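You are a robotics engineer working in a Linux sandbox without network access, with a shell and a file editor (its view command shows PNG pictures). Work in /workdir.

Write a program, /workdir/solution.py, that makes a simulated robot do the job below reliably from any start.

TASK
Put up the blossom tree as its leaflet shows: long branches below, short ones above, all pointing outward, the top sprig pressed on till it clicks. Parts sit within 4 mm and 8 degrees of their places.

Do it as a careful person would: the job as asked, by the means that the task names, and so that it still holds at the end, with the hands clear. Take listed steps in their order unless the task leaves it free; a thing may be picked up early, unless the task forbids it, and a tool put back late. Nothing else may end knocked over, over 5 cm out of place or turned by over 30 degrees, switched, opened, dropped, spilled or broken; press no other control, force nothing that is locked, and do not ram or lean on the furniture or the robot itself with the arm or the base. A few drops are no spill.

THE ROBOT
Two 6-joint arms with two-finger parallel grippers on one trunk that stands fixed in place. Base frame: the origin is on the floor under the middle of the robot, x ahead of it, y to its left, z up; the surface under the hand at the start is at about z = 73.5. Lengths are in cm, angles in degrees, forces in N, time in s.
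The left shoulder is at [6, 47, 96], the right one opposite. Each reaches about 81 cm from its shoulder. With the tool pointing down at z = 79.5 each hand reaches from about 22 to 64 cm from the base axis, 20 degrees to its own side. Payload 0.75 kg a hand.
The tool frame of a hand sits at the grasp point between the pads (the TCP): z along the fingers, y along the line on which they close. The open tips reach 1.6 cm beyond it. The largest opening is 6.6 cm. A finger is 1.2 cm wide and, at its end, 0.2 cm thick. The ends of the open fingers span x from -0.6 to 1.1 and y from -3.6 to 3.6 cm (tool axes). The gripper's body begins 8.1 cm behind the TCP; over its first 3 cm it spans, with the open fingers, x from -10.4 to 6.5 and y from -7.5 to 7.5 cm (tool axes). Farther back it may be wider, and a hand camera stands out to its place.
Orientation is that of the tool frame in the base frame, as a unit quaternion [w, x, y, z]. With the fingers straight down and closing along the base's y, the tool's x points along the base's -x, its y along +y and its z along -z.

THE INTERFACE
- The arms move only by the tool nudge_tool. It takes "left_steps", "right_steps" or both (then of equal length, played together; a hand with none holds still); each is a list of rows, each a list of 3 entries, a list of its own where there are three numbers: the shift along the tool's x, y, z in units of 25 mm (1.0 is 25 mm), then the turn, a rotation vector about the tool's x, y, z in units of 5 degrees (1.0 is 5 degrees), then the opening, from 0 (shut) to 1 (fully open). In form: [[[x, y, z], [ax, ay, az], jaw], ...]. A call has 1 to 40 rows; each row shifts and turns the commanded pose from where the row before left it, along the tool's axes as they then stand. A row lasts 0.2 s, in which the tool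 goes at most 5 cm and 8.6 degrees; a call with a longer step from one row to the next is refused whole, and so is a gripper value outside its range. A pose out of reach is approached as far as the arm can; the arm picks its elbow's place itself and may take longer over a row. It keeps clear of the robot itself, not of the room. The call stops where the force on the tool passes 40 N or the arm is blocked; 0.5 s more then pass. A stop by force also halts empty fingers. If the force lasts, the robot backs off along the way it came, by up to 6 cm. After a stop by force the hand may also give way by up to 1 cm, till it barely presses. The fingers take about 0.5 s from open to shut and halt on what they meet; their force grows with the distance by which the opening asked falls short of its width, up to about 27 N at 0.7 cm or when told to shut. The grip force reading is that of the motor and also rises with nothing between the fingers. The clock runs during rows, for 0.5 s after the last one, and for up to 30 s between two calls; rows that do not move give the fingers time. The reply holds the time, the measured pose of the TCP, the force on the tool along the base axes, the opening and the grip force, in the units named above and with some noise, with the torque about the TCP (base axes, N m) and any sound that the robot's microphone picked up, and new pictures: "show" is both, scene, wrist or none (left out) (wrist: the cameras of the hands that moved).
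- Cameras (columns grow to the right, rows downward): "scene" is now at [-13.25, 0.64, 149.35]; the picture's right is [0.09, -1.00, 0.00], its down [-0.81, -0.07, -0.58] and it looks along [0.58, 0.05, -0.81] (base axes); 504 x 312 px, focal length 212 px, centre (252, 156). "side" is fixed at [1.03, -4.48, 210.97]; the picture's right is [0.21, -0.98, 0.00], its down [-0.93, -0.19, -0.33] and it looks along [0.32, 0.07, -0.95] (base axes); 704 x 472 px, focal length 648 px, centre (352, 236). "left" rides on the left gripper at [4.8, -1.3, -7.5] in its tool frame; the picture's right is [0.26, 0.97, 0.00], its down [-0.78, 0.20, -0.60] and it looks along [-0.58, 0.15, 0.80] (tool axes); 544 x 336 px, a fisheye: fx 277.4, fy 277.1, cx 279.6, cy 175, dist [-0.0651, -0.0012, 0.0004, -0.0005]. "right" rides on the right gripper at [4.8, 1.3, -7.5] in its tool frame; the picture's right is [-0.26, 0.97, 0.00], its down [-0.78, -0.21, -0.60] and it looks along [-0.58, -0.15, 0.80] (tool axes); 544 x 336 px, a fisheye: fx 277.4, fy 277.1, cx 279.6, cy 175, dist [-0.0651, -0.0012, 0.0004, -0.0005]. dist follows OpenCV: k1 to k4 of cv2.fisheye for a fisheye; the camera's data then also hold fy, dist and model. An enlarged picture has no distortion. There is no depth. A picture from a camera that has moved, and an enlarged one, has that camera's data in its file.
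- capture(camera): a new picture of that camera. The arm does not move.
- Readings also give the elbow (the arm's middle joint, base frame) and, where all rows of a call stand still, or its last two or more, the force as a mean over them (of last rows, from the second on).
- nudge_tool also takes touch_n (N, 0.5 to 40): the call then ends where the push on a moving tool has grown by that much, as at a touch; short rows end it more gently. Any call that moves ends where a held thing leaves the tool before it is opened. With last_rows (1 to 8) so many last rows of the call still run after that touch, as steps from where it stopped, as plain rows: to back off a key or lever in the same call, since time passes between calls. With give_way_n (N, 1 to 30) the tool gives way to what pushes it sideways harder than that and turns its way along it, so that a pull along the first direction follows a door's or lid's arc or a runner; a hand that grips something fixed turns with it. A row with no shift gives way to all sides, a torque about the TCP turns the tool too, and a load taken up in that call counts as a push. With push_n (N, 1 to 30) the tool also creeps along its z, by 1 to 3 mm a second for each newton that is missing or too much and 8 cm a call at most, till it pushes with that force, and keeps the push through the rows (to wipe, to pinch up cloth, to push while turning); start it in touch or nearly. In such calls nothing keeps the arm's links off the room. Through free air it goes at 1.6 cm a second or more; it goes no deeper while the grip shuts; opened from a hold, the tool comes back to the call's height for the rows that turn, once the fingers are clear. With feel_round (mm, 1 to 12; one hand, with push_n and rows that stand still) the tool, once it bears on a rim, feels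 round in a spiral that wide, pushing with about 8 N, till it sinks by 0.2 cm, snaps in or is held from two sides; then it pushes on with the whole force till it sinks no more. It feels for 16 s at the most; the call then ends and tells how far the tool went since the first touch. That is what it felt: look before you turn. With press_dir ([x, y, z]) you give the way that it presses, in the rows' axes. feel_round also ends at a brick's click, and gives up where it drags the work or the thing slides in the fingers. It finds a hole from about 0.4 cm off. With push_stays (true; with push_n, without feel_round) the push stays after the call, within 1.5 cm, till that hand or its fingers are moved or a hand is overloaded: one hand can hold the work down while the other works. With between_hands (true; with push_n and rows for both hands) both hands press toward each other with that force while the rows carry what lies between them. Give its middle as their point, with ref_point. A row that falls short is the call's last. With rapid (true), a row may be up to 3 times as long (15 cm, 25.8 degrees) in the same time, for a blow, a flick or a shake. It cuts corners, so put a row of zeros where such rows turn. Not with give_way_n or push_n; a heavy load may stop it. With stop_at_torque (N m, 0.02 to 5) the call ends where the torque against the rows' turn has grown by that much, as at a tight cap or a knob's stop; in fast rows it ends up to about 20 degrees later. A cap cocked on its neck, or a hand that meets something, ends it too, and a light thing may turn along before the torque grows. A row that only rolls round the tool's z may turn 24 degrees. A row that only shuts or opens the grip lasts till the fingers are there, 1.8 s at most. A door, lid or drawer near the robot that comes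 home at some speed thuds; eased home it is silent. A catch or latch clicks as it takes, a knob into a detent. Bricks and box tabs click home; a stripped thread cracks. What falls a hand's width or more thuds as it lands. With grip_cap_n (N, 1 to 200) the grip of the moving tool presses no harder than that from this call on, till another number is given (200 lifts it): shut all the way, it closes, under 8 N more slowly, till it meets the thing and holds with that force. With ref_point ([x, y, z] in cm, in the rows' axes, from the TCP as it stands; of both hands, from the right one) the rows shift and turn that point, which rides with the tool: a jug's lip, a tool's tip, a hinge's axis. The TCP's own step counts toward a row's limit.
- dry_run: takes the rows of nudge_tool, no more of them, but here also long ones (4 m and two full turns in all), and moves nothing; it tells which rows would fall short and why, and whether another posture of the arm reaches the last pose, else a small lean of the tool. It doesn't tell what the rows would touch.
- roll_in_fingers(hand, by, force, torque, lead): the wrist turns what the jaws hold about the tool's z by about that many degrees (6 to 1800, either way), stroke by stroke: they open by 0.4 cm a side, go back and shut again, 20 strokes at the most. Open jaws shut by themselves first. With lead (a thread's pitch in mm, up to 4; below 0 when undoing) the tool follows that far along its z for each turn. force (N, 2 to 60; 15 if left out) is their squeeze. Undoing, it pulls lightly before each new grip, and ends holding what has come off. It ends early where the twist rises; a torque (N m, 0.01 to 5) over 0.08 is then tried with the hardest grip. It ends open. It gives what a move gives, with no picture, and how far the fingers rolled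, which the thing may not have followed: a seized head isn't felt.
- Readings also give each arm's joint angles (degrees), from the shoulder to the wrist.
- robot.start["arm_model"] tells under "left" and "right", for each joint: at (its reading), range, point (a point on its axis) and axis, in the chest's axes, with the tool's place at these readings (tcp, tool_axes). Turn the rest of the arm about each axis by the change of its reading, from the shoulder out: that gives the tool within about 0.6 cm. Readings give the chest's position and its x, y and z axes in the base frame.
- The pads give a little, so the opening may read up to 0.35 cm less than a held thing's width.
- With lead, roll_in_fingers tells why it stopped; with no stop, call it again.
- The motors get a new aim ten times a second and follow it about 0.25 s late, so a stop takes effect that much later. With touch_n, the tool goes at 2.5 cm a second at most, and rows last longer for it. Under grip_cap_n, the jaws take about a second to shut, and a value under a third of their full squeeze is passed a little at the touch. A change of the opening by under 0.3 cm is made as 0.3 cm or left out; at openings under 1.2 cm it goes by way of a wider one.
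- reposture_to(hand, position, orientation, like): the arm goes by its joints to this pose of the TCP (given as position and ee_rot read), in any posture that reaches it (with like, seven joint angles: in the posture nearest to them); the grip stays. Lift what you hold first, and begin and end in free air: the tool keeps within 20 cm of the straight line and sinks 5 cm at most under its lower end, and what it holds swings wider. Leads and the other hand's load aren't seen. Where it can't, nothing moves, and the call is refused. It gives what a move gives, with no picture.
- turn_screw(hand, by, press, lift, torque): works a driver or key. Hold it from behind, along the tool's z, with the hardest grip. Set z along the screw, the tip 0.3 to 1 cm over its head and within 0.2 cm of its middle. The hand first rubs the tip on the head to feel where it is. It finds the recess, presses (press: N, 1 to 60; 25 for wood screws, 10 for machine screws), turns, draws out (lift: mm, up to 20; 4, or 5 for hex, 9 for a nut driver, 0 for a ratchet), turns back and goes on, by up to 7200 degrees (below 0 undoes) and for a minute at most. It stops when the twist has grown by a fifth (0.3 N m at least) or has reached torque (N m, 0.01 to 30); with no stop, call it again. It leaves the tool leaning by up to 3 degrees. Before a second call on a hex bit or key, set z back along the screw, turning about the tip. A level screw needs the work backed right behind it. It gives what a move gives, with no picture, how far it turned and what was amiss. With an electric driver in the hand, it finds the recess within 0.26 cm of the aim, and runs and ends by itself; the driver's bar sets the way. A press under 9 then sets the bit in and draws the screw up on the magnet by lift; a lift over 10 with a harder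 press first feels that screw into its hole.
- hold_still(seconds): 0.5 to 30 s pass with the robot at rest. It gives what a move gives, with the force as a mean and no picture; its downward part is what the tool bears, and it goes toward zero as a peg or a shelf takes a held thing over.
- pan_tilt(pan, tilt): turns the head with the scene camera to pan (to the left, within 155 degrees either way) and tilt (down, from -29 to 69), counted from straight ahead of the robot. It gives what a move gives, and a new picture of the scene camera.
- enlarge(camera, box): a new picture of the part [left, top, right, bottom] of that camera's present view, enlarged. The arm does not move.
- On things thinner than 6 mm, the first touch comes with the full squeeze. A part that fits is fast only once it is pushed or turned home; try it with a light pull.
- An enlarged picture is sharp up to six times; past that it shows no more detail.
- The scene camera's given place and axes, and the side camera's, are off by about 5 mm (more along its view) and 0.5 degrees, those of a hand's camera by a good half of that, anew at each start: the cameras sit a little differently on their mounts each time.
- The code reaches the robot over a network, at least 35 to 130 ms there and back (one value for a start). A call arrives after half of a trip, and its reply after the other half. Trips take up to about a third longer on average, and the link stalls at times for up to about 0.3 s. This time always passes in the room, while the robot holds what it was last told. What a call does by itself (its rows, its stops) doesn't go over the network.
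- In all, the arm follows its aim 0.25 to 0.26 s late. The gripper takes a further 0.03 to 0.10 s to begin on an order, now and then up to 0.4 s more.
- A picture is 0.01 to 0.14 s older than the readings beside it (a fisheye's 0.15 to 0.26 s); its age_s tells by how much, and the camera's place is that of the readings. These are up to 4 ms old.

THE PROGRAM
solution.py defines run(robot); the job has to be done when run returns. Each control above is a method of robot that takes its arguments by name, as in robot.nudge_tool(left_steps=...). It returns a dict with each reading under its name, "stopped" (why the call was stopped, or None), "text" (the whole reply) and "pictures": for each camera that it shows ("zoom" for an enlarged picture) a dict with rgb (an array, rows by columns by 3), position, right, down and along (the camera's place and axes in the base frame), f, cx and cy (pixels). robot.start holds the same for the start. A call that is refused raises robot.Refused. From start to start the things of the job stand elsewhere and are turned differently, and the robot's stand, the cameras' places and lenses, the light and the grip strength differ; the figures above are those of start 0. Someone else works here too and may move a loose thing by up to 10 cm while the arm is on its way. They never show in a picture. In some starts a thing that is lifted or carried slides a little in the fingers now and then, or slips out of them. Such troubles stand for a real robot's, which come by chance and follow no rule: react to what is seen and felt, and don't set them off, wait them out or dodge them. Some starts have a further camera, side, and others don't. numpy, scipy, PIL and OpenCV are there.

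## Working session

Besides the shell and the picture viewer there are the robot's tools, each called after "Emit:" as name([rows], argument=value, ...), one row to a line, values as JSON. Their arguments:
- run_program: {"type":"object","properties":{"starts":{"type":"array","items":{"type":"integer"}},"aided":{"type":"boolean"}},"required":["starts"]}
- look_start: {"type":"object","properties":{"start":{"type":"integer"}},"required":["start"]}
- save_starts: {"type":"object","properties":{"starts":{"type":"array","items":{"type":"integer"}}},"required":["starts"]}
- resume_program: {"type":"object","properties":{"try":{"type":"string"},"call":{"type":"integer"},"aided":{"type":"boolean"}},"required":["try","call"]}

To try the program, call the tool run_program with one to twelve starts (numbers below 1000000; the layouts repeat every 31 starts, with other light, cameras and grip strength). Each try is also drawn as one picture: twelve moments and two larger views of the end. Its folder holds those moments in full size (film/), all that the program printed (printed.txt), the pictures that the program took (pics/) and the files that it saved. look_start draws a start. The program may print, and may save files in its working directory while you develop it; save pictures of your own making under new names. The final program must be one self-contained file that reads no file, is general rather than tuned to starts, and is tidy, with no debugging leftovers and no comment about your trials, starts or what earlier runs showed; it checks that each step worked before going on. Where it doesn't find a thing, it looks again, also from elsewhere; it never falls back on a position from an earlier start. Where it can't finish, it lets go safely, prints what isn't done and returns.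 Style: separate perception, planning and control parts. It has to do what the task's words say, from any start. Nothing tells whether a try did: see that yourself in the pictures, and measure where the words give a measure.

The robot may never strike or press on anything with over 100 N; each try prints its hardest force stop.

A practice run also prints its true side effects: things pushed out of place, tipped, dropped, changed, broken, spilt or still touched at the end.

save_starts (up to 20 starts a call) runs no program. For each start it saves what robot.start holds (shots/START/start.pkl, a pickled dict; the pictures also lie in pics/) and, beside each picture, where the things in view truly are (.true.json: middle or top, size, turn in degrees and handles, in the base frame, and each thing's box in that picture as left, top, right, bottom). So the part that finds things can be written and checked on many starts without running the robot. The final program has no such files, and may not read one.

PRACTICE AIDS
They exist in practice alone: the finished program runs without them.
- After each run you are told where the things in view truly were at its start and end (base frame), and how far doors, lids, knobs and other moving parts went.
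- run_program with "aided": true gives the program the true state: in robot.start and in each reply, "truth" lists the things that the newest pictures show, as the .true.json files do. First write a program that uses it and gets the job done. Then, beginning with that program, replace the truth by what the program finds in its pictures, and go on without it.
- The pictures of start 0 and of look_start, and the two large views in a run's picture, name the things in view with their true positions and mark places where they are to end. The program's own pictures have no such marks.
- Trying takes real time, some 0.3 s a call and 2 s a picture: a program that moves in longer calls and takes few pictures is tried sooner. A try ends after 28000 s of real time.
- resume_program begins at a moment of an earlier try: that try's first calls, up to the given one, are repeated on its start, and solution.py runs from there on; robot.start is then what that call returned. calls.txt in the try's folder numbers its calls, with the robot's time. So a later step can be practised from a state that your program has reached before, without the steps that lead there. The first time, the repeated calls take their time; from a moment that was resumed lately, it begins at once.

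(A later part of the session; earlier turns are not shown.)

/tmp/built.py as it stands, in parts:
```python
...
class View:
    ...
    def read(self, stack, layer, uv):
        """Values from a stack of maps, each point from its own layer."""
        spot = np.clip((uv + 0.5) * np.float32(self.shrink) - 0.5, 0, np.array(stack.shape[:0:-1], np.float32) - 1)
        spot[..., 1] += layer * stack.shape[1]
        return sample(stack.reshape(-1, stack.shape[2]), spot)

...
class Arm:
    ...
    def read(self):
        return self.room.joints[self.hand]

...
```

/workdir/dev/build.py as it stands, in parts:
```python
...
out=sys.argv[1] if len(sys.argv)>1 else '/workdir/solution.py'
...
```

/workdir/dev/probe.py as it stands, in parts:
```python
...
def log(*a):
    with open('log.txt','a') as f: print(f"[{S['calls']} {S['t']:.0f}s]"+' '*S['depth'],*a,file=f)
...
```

View /tmp/a.png

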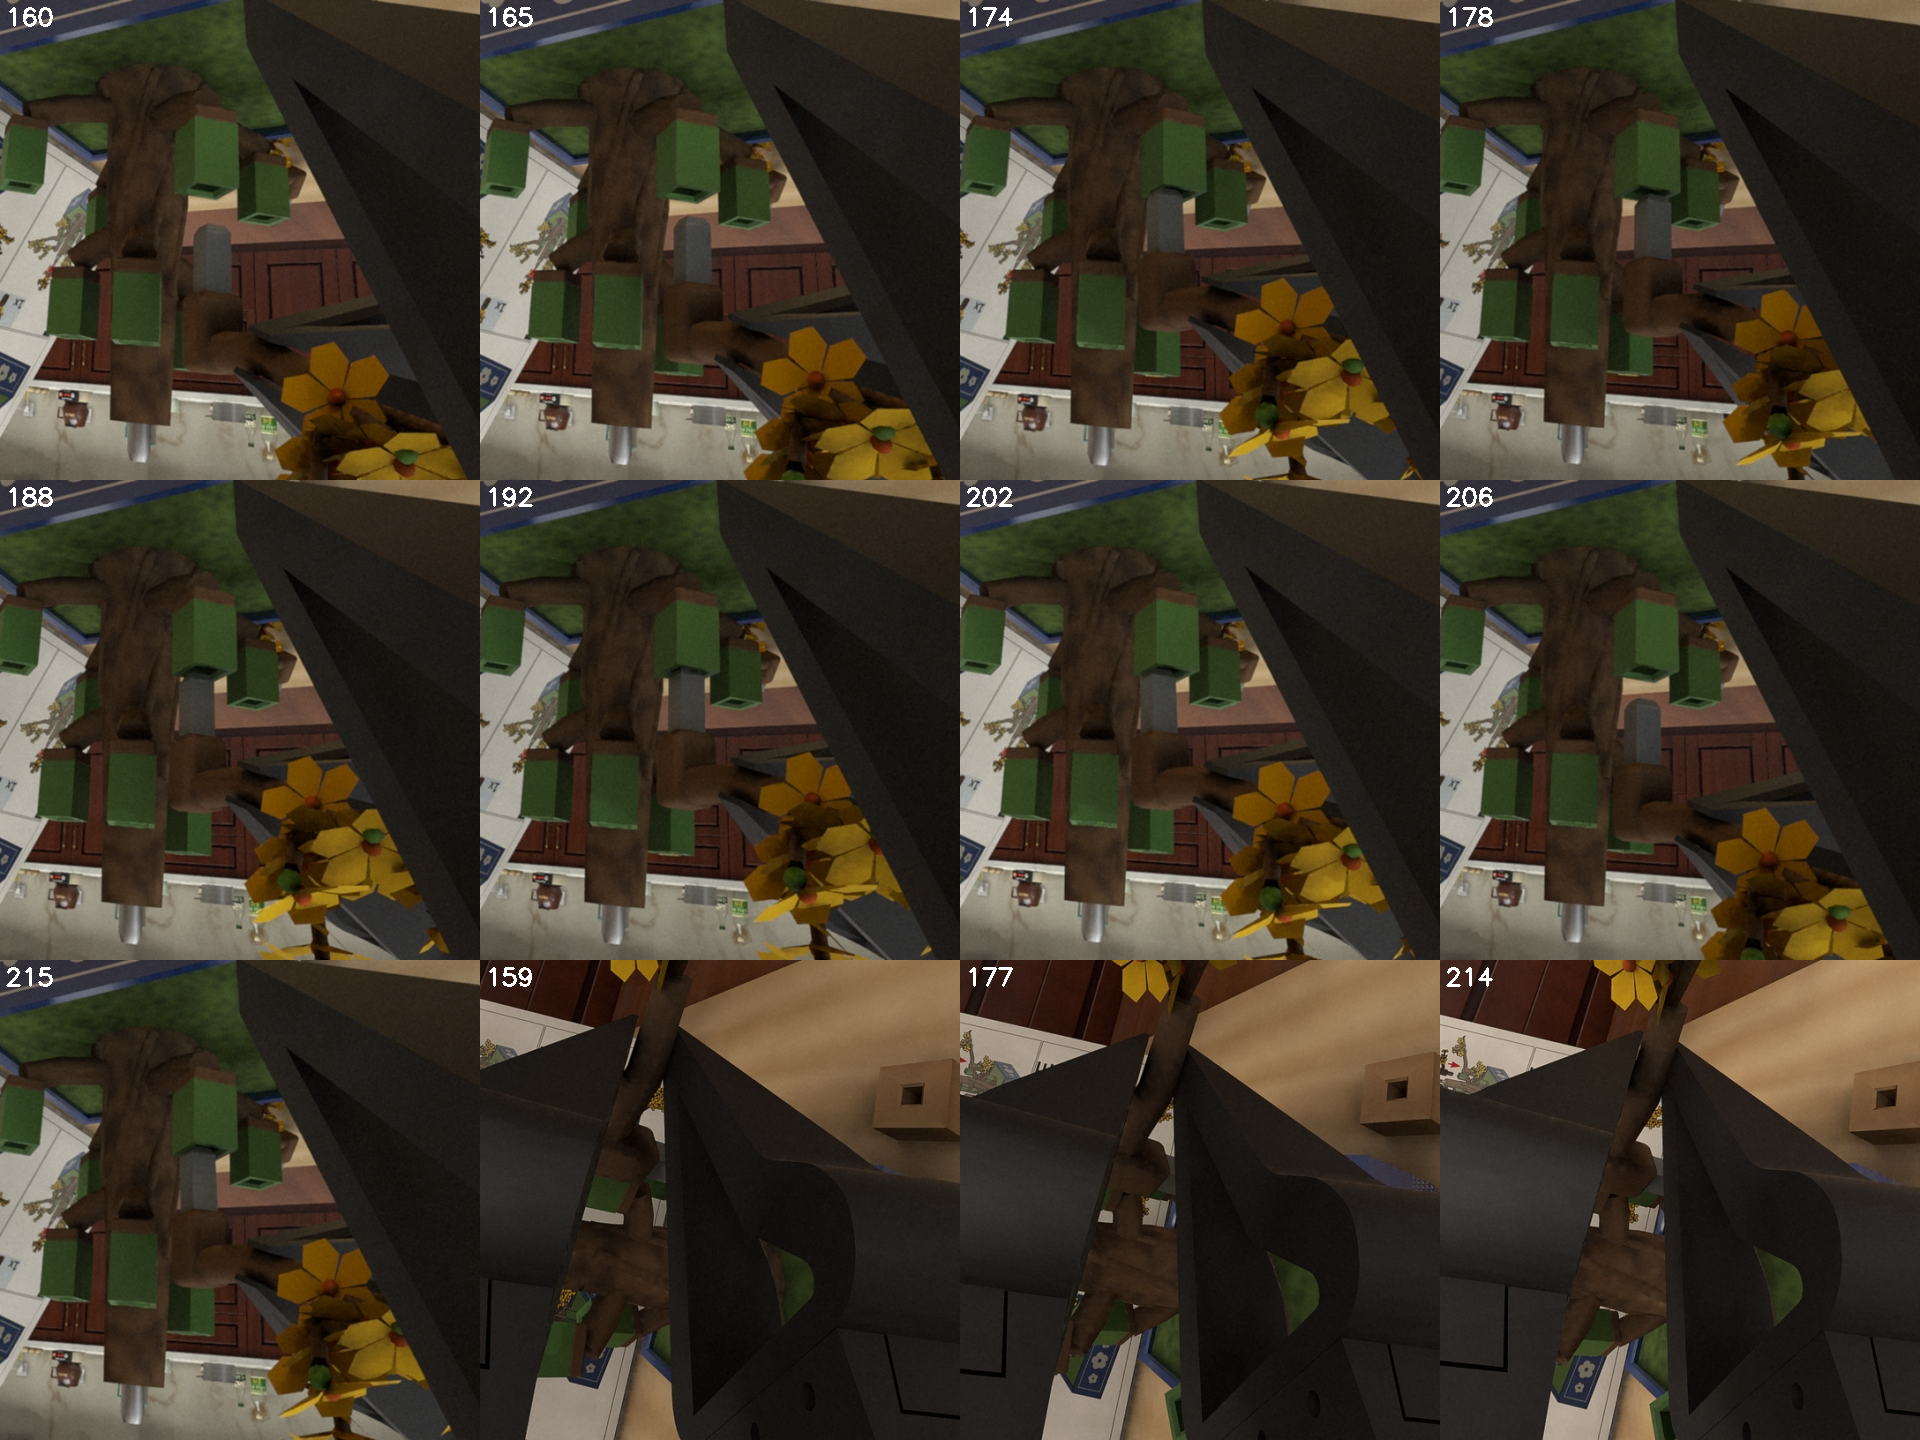

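```bash
cd /workdir && sed -n 150,200p dev/probe.py; cat > dev/p13.py <<'E'
import re,sys,glob,collections
hist=collections.Counter()
for f in sorted(sum((glob.glob(f'runs/{p}_*/log.txt') for p in sys.argv[1:]),[])):
    L=open(f).read().splitlines(); cur=None; out=[]
    for i,l in enumerate(L):
        m=re.match(r'\[(\d+) \d+s\]\s*(\w+) ?(.*)',l)
        if not m: continue
        if m[2]=='insert': cur=[m[1],m[3],0]; out.append(cur)
        if m[2]=='enter' and cur: cur[2]+=1
    for c in out:
        hist[c[2]]+=1
        if c[2]>1: print(f,c)
print(hist)
E
dev/py dev/p13.py 044 045 046 047 048 049 050 052
```

```text
    try: return _command(self,aims,pace,rest,**k)
    finally:
        F=S['reply'][self.hand+'_ft_force']
        if norm(F)>16: log('force',self.hand,F,sys._getframe(2).f_code.co_name)
        with open('cmds.pkl','ab') as f: pickle.dump(dict(hand=self.hand,aims=np.array(aims),aim0=b[0],read0=b[1],extra=b[2],t0=b[3],read=self.read.copy(),t=S['t'],call=S['calls'],rest=rest,by=sys._getframe(1).f_code.co_name,force=F),f)
Arm.command=command
_anchor=Arm.anchor
def anchor(self): log('anchor',self.hand,np.degrees(self.extra)); _anchor(self)
Arm.anchor=anchor
traced(Moves,'park','retreat'); traced(Skills,'pick_up','measure','hand_over','insert','lay_down','fix','enter','draw_out','push_in','slide_tree','revisit','poke'); Planner.pokes_left=12; Planner.dead_ends=0; Job.recounts=0; traced(Job,'survey','inspect','search','stand_clear')
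_advance=Job.advance
def advance(self): save(self); log('---- step',short(self.room.due()),f'cpu {time.process_time():.0f}'); _advance(self)
Job.advance=advance
def main(robot,resume=None,prepare=None):
    t0=time.time(); J=restore(resume,robot) if resume else Job(Spy(robot)); J.surveyed=False
    try:
        if not resume: J.swing_aside()
        if prepare: prepare(J)
        J.work(); print('DONE')
    except (Impasse,Setback) as e: print('Giving up',e); J.give_up()
    except Exception as e: log(traceback.format_exc()); print(repr(e))
    save(J); R=J.room
    print('off',' '.join('%.2f/%.1f'%(apart(T,PLACES[k][1])[0],tilt_of(T) if k==7 else apart(T,PLACES[k][1])[1]) for k,T in sorted(R.mounted.items())),'cpu',round(time.process_time()),'wall',round(time.time()-t0))
runs/048_start114/log.txt ['118', 'long  [ 49  38  92  34 -24  64]', 2]
runs/049_start129/log.txt ['571', 'sprig  [21 50 47 60 79 89]', 4]
runs/049_start76/log.txt ['325', 'short  [ 43  48  36 -13  90 116]', 4]
runs/049_start77/log.txt ['256', 'long  [ 25  61  47  80  61 -16]', 2]
runs/049_start77/log.txt ['452', 'sprig  [ 55  35  75 -60  29  74]', 2]
runs/049_start78/log.txt ['211', 'long  [ 55  50  52  11  34 -99]', 2]
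runs/049_start78/log.txt ['307', 'long  [  28   50   50 -141  -59   -4]', 2]
runs/050_start87/log.txt ['176', 'long  [ 48  54  33   4  84 -96]', 2]
runs/052_start340/log.txt ['247', 'long  [ 46  39  66 -14  54 102]', 2]
runs/052_start340/log.txt ['555', 'sprig  [ 49  31  81 -66  47  91]', 2]
Counter({1: 329, 2: 8, 0: 6, 4: 2})
```

```bash
cd /workdir && show(){ awk -v a=$2 -v b=$3 '{n=substr($1,2)+0; if(n>=a&&n<=b) print}' runs/$1/log.txt | grep -v ' obs ' | cut -c1-170; echo; }; show 049_start129 571 660; show 049_start76 325 400; show 052_start340 247 300
```

```text
[571 993s] ---- step sprig cpu 109
[571 993s] seats [0. 0. 0. 0.]
[571 993s] best_put 1.2
[571 993s] insert sprig  [21 50 47 60 79 89]
[577 1008s]  offset [-0.09 -0.48  1.92] [-0.2 -0.9  0.9] F [-0.5, -1.1, 2.1]
[577 1008s]  enter sprig 
[581 1010s]   offset [-0.26 -0.22  1.64] [-0.1 -0.2  0.6] F [14.2, 6.7, -1.3]
[586 1019s]   settle 0.40 0.8d -> 0.17 0.3d in 4
[587 1021s]   slide enter [ 0.63  0.15 -0.39] 1.0d F [-1.6, -2.2, 5.6]
[590 1021s]   offset [-0.13  0.12  1.19] [-1.3  0.6 -0.4] F [-1.6, -2.2, 5.6]
[590 1021s]  enter sprig 
[594 1023s]   offset [0.01 0.03 1.61] [ 0.6  0.  -0.3] F [1.1, 0.1, -3.2]
[599 1032s]   settle 0.30 0.3d -> 0.22 0.5d in 4
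[600 1034s]   slide enter [ 0.65  0.1  -0.22] 1.3d F [5.5, 2.2, 6.3]
[603 1034s]   offset [-0.09 -0.19  1.19] [-1.2  0.4 -0.5] F [5.5, 2.2, 6.3]
[603 1034s]  enter sprig 
[607 1036s]   offset [-0.12 -0.02  2.35] [-0.4  0.3  0.6] F [-5.5, -3.2, -2.2]
[608 1038s]   slide enter [ 0.27  0.33 -0.24] 0.5d F [9.5, 3.1, -0.4]
[612 1046s]   settle 0.50 0.5d -> 0.28 0.4d in 4
[613 1048s]   slide enter [ 0.58  0.25 -0.38] 0.9d F [2.7, -0.3, 4.4]
[616 1048s]   offset [-0.27  0.1   1.2 ] [-0.7  0.8 -0.6] F [2.7, -0.3, 4.4]
[616 1048s]  enter sprig 
[620 1050s]   offset [-0.24  0.02  2.06] [0.3 0.6 0.1] F [-0.5, -0.6, -3.5]
[625 1059s]   settle 0.18 0.4d -> 0.28 0.5d in 4
[626 1061s]   slide enter [ 0.6   0.42 -0.36] 1.1d F [7.5, 2.8, 1.4]
[629 1061s]   offset [-0.46  0.    1.2 ] [-0.1  1.3 -0.2] F [7.5, 2.8, 1.4]
[629 1061s]  SETBACK the sprig does not go in
[629 1061s] stand_clear
[630 1064s]  shut right 2.03 13.9
[630 1064s]  retreat left
[630 1064s]  retreat right
[631 1066s]  park left
[632 1072s]  anchor right [-0.16 -1.2   1.2   0.26 -0.76 -0.77]
[635 1083s] survey
[642 1084s]  parts sp[34 -1]/84? sure 0 of 1
[642 1084s] ---- step sprig cpu 117
[642 1084s] measure sprig
[644 1084s] seats [0. 0. 0. 0.]
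[644 1084s] best_put 1.2
[644 1084s] insert sprig  [25 34 77 67 48 88]
[650 1105s]  offset [-0.07 -0.02  1.99] [ 0.5 -0.2  0.7] F [-1.6, -1.7, 1.3]
[650 1105s]  enter sprig 
[654 1107s]   offset [-0.17 -0.    1.72] [0.3 0.1 0.6] F [8.0, 2.8, -1.8]
[659 1116s]   settle 0.37 0.2d -> 0.18 0.1d in 4

[325 589s] ---- step short cpu 75
[325 589s] seats [0.05 0.  ]
[325 589s] best_put 1.7
[325 589s] insert short  [ 43  48  36 -13  90 116]
[331 610s]  offset [-0.29 -0.29  3.05] [-2.3 -1.4 -1.3] F [2.3, -3.0, 1.3]
[331 610s]  enter short 
[335 612s]   offset [-0.12 -0.11  2.96] [-0.3 -0.1 -0.5] F [-10.9, 8.6, -2.7]
[336 615s]   force left [13.2, -10.9, 1.4] follow
[339 620s]   force left [11.5, -11.6, 1.9] settle
[340 622s]   settle 0.24 0.2d -> 0.23 0.1d in 4
[341 624s]   slide enter [ 0.02 -0.29 -0.63] 1.1d F [10.9, -9.2, 3.0]
[344 624s]   offset [-0.25 -0.42  2.  ] [-1.9  1.3 -0.1] F [10.9, -9.2, 3.0]
[344 624s]  enter short 
[345 626s]   slide enter [ 0.01 -0.39 -0.77] 1.5d F [-10.8, 8.3, -2.4]
[348 626s]   offset [-0.19 -0.4   3.53] [-1.4  0.7  0.3] F [-10.8, 8.3, -2.4]
[353 636s]   force left [12.2, -10.3, 2.1] settle
[353 636s]   settle 0.49 0.8d -> 0.71 1.1d in 4
[354 638s]   slide enter [-0.07 -0.38 -0.63] 1.4d F [12.1, -10.1, 2.7]
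[357 638s]   offset [-0.11 -0.42  2.  ] [-1.5  0.7 -0.1] F [12.1, -10.1, 2.7]
[357 638s]  enter short 
[358 641s]   slide enter [ 0.   -0.42 -0.78] 1.5d F [-10.3, 8.5, -2.1]
[361 641s]   offset [-0.16 -0.43  3.54] [-1.1  0.6  0.5] F [-10.3, 8.5, -2.1]
[362 643s]   force left [12.8, -11.1, 2.0] follow
[362 643s]   slide enter [-0.04 -0.32 -0.47] 1.3d F [12.8, -11.1, 2.0]
[363 645s]   force left [12.5, -10.8, 1.8] settle
[365 649s]   force left [13.0, -10.3, 2.3] settle
[366 650s]   settle 0.64 1.3d -> 0.57 0.6d in 4
[367 653s]   slide enter [-0.11 -0.25 -0.87] 1.0d F [-4.5, 2.8, -3.0]
[370 653s]   offset [-0.08 -0.24  2.23] [-1.1  0.5  0.2] F [-4.5, 2.8, -3.0]
[370 653s]  enter short 
[371 655s]   slide enter [ 0.01 -0.38 -0.69] 1.5d F [-4.7, 3.5, -1.2]
[374 655s]   offset [-0.19 -0.38  3.44] [-1.   0.6  0.5] F [-4.7, 3.5, -1.2]
[375 657s]   slide enter [-0.04 -0.25 -0.6 ] 0.7d F [3.2, -3.6, -0.4]
[376 659s]   force left [12.9, -10.5, 1.9] settle
[379 665s]   force left [12.7, -11.8, 0.9] settle
[379 665s]   settle 0.67 0.7d -> 0.67 1.1d in 4
[380 667s]   slide enter [-0.09 -0.26 -0.81] 1.0d F [3.4, -2.3, -0.9]
[383 667s]   offset [-0.07 -0.21  2.16] [-0.9  0.5  0.4] F [3.4, -2.3, -0.9]
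[383 667s]  SETBACK the short does not go in
[383 667s] stand_clear
[384 669s]  shut left 0.9 32.8
[384 669s]  retreat right
[384 669s]  retreat left
[384 669s]  park right
[386 680s]  anchor left [-0.31 -1.18  1.2   0.09 -1.11  0.19]
[388 688s] survey
[395 689s]  parts sh[38 28]/60? sure 2 of 3
[395 689s] ---- step short cpu 83
[395 689s] measure short
[397 689s] seats [0.05 0.  ]
[397 689s] best_put inf
[397 689s] takes 8.1
[397 689s] hand_over short site1 [ 61  50  72 -26 -27 -43] [  2  28 118  85  83 -32]

[247 493s] ---- step long cpu 84
[247 493s] seats [0.   0.25]
[247 493s] best_put 0.6
[247 493s] insert long  [ 46  39  66 -14  54 102]
[252 504s]  offset [ 0.04 -0.22  3.28] [ 0.  -0.5  0.2] F [-0.4, -0.2, 2.3]
[252 504s]  enter long 
[256 506s]   offset [-0.18 -0.09  2.85] [-0.   0.  -0.3] F [8.3, 6.3, -0.8]
[257 508s]   slide enter [-0.11 -0.35  0.33] 0.2d F [-3.3, -4.5, 1.4]
[261 515s]   settle 0.50 0.2d -> 0.23 0.3d in 4
[262 517s]   slide enter [ 0.06  0.53 -0.43] 0.9d F [1.7, 3.3, 6.4]
[265 517s]   offset [-0.06 -0.49  2.  ] [-1.3 -1.6 -1.1] F [1.7, 3.3, 6.4]
[265 517s]  enter long 
[269 519s]   offset [-0.12  0.06  2.39] [ 0.9  1.7 -0.4] F [-0.3, -0.1, -3.7]
[274 528s]   settle 0.08 0.1d -> 0.28 0.4d in 4
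[278 530s]   offset [-0.05  0.05  1.41] [-0.3 -0.1  0.1] F [-0.7, 1.6, 1.8]
[278 530s]  fix long 
[281 536s]   slide let_go [-0.38 -0.03  0.38] 0.4d F [7.3, 7.6, -1.3]
[284 536s]   offset [-0.05 -0.    0.01] [-0.5  1.8  0.2] F None
[284 536s] ---- step long cpu 89
[284 536s] seats [0.]
[284 536s] pick_up long left site0 cost 9.2
[287 549s]  settle 0.09 0.1d -> 0.09 0.1d in 0
[288 551s]  slide come_up [-0.09  0.1  -0.02] 0.1d F [-1.4, -0.7, 1.7]
[289 554s]  shut left 1.33 9.8
[290 556s]  shut left 1.33 9.2
[290 556s]  draw_out long
[296 564s]   shut left 1.27 32.3
[296 564s]   measure long
[298 564s] ---- step long cpu 91
[298 564s] seats [0.]
[298 564s] best_put inf
[298 564s] takes 8.7
[298 564s] hand_over long site1 [ 28  45 118 114  81 -82] [ 62  41  63   0  58 154]
```

```bash
cd /workdir && cat src/g_world.py
```

```text
from f_vision import *

SHOT_SLACK, HOME = spread(0.03, 0.1), 0.25
STANDING, IN_SEAT = spread([0.15, 0.15, 0.03], [0.3, 0.3, 1]), spread([0.04, 0.04, 0.4], 1.5)
TABLE = Shape([block([0, -40, TABLE_TOP - BOARD_TOP - 5], [36, 90, 5]), block([45, 0, 40], [12, 120, 60])])
ROBOT = Shape([block([-12, 0, 70], [30, 70, 13.5]), block([-10, 0, 110], [12, 18, 40], 2)])


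def twists(F, point):
    """How a point moves and turns for each small step of the frame F along and about its own axes."""
    R = F[:3, :3]
    return np.block([[R, np.cross(R.T, point - F[:3, 3]).T], [np.zeros((3, 3)), R]])


class Body:
    """One thing of the kit, lying in the room or held in a hand."""

    def __init__(self, model):
        self.model = self.form = model
        self.hand, self.grasp, self.sure, self.failures = None, None, False, 0


class Lodging(NamedTuple):
    """A seat that a thing has entered, and how far the thing still stands out of it."""
    index: int
    seat: np.ndarray
    height: float


class Belief:
    """An extended Kalman filter over the joints' offsets, the cameras' mounts and the things' poses."""

    def __init__(self):
        self.value, self.cov = {}, np.zeros((0, 0))
        for hand in HANDS:
            self.put(("joints", hand), np.zeros(6), np.radians([1.5, 1.5, 1.5, 2.5, 2.5, 2.5]))
            self.put(hand, np.eye(4), spread(0.3, 0.4))
        self.put("scene", np.eye(4), spread([0.5, 0.5, 1.0], 0.5))

    def copy(self):
        twin = Belief.__new__(Belief)
        twin.value, twin.cov = dict(self.value), self.cov.copy()
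        return twin

    def span(self, key):
        first = 6 * list(self.value).index(key)
        return slice(first, first + 6)

    def put(self, key, value, sigma):
        """Set a part of the state anew; a body's doubt is about its middle, in the axes of the room or of its hand."""
        if key not in self.value:
            self.cov = np.pad(self.cov, (0, 6))
        self.value[key] = value
        at = self.span(key)
        self.cov[at], self.cov[:, at] = 0, 0
        self.loosen(key, sigma)

    def loosen(self, key, sigma, pivot=None):
        """Add doubt; a body may turn about a point of its own."""
        at, L = self.span(key), np.eye(6)
        if pivot is not None:
            L = twists(pose(p=apply(self.value[key], pivot)), apply(self.value[key], key.model.shape.middle))
        self.cov[at, at] += (L * np.square(sigma)) @ L.T

    def drop(self, key):
        at = self.span(key)
        self.cov = np.delete(np.delete(self.cov, at, 0), at, 1)
        del self.value[key]

    def nudge(self, step):
        for key, s in zip(list(self.value), step.reshape(-1, 6)):
            T = self.value[key]
            if isinstance(key, Body):
                self.value[key] = moved(T, s, apply(T, key.model.shape.middle))
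            else:
                self.value[key] = T + s if T.ndim == 1 else T @ pose(rot(s[3:]), s[:3])

    def tool(self, hand, joints):
        return forward(hand, joints[hand] + self.value["joints", hand])

    def camera(self, view):
        base = self.tool(view.camera, view.joints) @ camera_mount(view.camera) if view.camera in HANDS else view.given
        return base @ self.value[view.camera] @ self.value.get(view, np.eye(4))

    def place(self, body, joints):
        return self.value[body] if body.hand is None else self.tool(body.hand, joints) @ self.value[body]

    def swing(self, body, joints, point):
        """How a point that rides on the body moves and turns in the room with each part of the state."""
        middle, A = apply(self.place(body, joints), body.model.shape.middle), np.zeros((6, len(self.cov)))
        A[:, self.span(body)] = twists(pose(self.tool(body.hand, joints)[:3, :3] if body.hand else None, middle), point)
        if body.hand:
            A[:, self.span(("joints", body.hand))] = jacobian(body.hand, joints[body.hand] + self.value["joints", body.hand], point)
        return A

    def sway(self, view, body):
        """The same for the body's middle as the view's camera sees it."""
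        middle = apply(self.place(body, view.joints), body.model.shape.middle)
        A = self.swing(body, view.joints, middle)
        for key in (view.camera, view):
            if key in self.value:
                A[:, self.span(key)] = -twists(self.camera(view), middle)
        if view.camera in HANDS:
            A[:, self.span(("joints", view.camera))] -= jacobian(view.camera, view.joints[view.camera] + self.value["joints", view.camera], middle)
        return A

    def doubt(self, A):
        """The size, in cm and in degrees, of the error of a pose that changes with the state as A tells."""
        variance = np.diag(A @ self.cov @ A.T)
        return np.sqrt(variance[:3].sum()), np.degrees(np.sqrt(variance[3:].sum()))

    def hand_to(self, body, hand, joints):
        """From now on the body rides in that hand, or rests in the room."""
        T, at = self.place(body, joints), self.span(body)
        middle, F = apply(T, body.model.shape.middle), np.eye(len(self.cov))
        F[at] = self.swing(body, joints, middle)
        if hand:
            tool = self.tool(hand, joints)
            F[at, self.span(("joints", hand))] -= jacobian(hand, joints[hand] + self.value["joints", hand], middle)
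            F[at], T = np.kron(np.eye(2), tool[:3, :3].T) @ F[at], inv(tool) @ T
        self.value[body], self.cov, body.hand = T, F @ self.cov @ F.T, hand
        self.loosen(body, spread(0.02, 0.1))

    def tie(self, body, host, seat, sigma):
        """Set a body on a seat of its host, so that it shares the host's doubt."""
        self.value[body], F = self.value[host] @ seat, np.eye(len(self.cov))
        F[self.span(body)] = self.swing(host, None, apply(self.value[body], body.model.shape.middle))
        self.cov = F @ self.cov @ F.T
        self.loosen(body, sigma, np.zeros(3))

    def trace(self, pairs, guesses, reaches=(0.2, 0.12, 0.08)):
        """Fit outlines for pairs of (view, body, test of what hides it), starting from guessed poses of the bodies.

        Returns the new belief, and for each pair the lengths of edge matched and open to view."""
        new = self.copy()
        views = list(dict.fromkeys(pair[0] for pair in pairs))
        for view in views:
            new.put(view, np.eye(4), SHOT_SLACK)
        prior, total = np.linalg.inv(new.cov), np.zeros(len(new.cov))
        for reach in (None, *reaches):
            marks = [reach and view.edges(body.form, inv(new.camera(view)) @ new.place(body, view.joints), reach, hides)
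                     for view, body, hides in pairs]
            for _ in range(3):
                H, g, lengths = prior.copy(), prior @ total, []
                for (view, body, _), mark in zip(pairs, marks):
                    camera, T = new.camera(view), new.place(body, view.joints)
                    if reach:
                        h, slope, length = edge_terms(view, camera, T, body.model, mark, reach)
                        lengths.append(length)
                    else:
                        goal, middle = camera @ inv(self.camera(view)) @ guesses[body], body.model.shape.middle
                        h = np.diag(spread(0.02, 0.2) ** -2)
                        slope = h @ np.r_[apply(T, middle) - apply(goal, middle), rotvec(T[:3, :3] @ goal[:3, :3].T)]
                    A = new.sway(view, body)
                    H, g = H + A.T @ h @ A, g + A.T @ slope
                step = -np.linalg.solve(H, g)
                new.nudge(step)
                total += step
        new.cov = np.linalg.inv(H)
        for view in views:
            new.drop(view)
        return new, np.array(lengths)


class Room:
    """All that is known: the belief, the things, how far the tree is built, and the arms' latest readings."""

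    def __init__(self):
        self.belief, self.joints, self.openings = Belief(), {}, {}
        self.board, self.pot, self.trunk = Body(BOARD), Body(POT), Body(TRUNK)
        self.parts, self.mounted, self.planted, self.clicked = [], {}, False, False

    def known(self, body):
        return body in self.belief.value

    def place(self, body):
        return self.belief.place(body, self.joints)

    def middle(self, body):
        return apply(self.place(body), body.model.shape.middle)

    def posture(self, hand):
        return self.joints[hand] + self.belief.value["joints", hand]

    def tool(self, hand):
        return forward(hand, self.posture(hand))

    def load(self, hand):
        return next((body for body in [self.trunk] + self.parts if body.hand == hand), None)

    def held(self):
        return self.load("left") or self.load("right")

    def loose(self):
        return [part for part in self.parts if part.hand is None and not self.lodging(part)]

    def host(self, model):
        return self.pot if model is TRUNK else self.trunk

    def due(self):
        """The kind of part that the leaflet asks for next; None once the tree stands."""
        return next((model for index, (model, _) in enumerate(PLACES) if index not in self.mounted), None) if self.planted else TRUNK

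    def missing(self):
        """The kinds of which fewer have been made out than the tree needs."""
        wanted = [model for index, (model, _) in enumerate(PLACES) if index not in self.mounted]
        lacking = {model for model in wanted if sum(part.sure and part.model is model for part in self.parts) < wanted.count(model)}
        return lacking | {body.model for body in (self.pot, self.trunk) if not self.known(body)}

    def free_seats(self, model):
        """The seats, by number, that are open to this kind of part, in its host's frame."""
        if model is TRUNK:
            return {} if self.planted else dict(enumerate(TRUNK_SEATS))
        return {index: seat for index, (kind, seat) in enumerate(PLACES) if self.planted and kind is model and index not in self.mounted}

    def lodging(self, body):
        """The free seat in or just over which a thing has been let go, if any."""
        host = self.host(body.model)
        if body.hand is None and self.known(body) and self.known(host):
            T = inv(self.place(host)) @ self.place(body)
            for index, seat in self.free_seats(body.model).items():
                seat = seat @ turn(2, yaw_of(T) * (body.model is SPRIG))
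                offset = apply(inv(seat), T[:3, 3])
                if norm(offset[:2]) < 0.7 and -1 < offset[2] < DEPTH[body.model.name] + 2 and apart(T, seat)[1] < 15:
                    return Lodging(index, seat, offset[2])
        return None

    def book(self):
        """Count the things as done that are known to be home in their seats."""
        for body in [self.trunk] + [part for part in self.parts if part.sure]:
            at = self.lodging(body)
            if at and at.height < HOME and body is self.trunk:
                self.planted = True
            elif at and at.height < HOME and (self.clicked or body.model is not SPRIG):
                self.mounted[at.index] = at.seat
                self.forget(body)

    def doubt(self, index):
        """Take a mounted part for one that has yet to be seen in its seat."""
        seat = self.mounted.pop(index)
        return self.add(PLACES[index][0], self.place(self.trunk) @ seat, IN_SEAT)

    def plugged(self, body):
        """Whether a thing's peg stands in a hole: of a holder, of the pot or of the trunk."""
        hosts = [(BLOCKS, self.place(self.board))] + self.things([body, "mounted", *self.parts])
        peg = apply(self.place(body), TIPS[body.model.name] + np.outer([0, 1], UP))
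        return clearance(hosts, np.c_[peg, [0, 0]]) < -0.1

    def add(self, model, T, sigma):
        self.parts.append(Body(model))
        self.belief.put(self.parts[-1], T, sigma)
        return self.parts[-1]

    def forget(self, body):
        if self.known(body):
            self.belief.drop(body)
        body.hand, body.sure, self.parts = None, False, [part for part in self.parts if part is not body]

    def things(self, without=(), joints=None):
        """Shapes and poses of the kit."""
        bodies = [body for body in [self.pot, self.trunk] + self.parts if self.known(body) and body not in without]
        things = [(body.model.shape, self.belief.place(body, joints or self.joints)) for body in bodies]
        if self.known(self.trunk) and "mounted" not in without:
            things += [(PLACES[index][0].shape, self.place(self.trunk) @ seat) for index, seat in self.mounted.items()]
        return things

    def furniture(self, sunk=0.0):
        board = self.place(self.board)
        return [(BOARD.shape, board @ shift(z=-sunk)), (TABLE, board @ shift(z=-sunk)), (BLOCKS, board), (LEAFLET, board), (ROBOT, np.eye(4))]

    def limbs(self, hands=HANDS, joints=None, openings=None):
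        """Shapes and poses of the hands and the arms, as they are or as they were at these readings."""
        postures = {hand: (joints or self.joints)[hand] + self.belief.value["joints", hand] for hand in hands}
        return ([(gripper((openings or self.openings)[hand]), forward(hand, q)) for hand, q in postures.items()]
                + [(arm_shape(hand, q), np.eye(4)) for hand, q in postures.items()])

    def obstacles(self, hand, without=()):
        return self.things([self.load(hand), *without]) + self.furniture() + self.limbs([OTHER[hand]])

    def gap(self, model, T, without=()):
        """How far a part that lies so stays from the rest of the kit."""
        return clearance(self.things(without), carry(T, model.shape.balls))

    def floor_gap(self, model, T):
        """Height of the lowest point over the pot, the board or the table, for each pose of a stack."""
        balls = carry(inv(self.place(self.board)) @ T, model.shape.balls)
        floor = np.where((np.abs(balls[..., :2]) < BOARD_HALF).all(-1), 0, TABLE_TOP - BOARD_TOP)
        if model is not POT and self.known(self.pot):
            floor[(np.abs(apply(inv(self.place(self.pot)) @ T, model.shape.balls[:, :3])[..., :2]) < 5).all(-1)] = MOSS_TOP
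        return (balls[..., 2] - balls[..., 3] - floor).min(-1)
```

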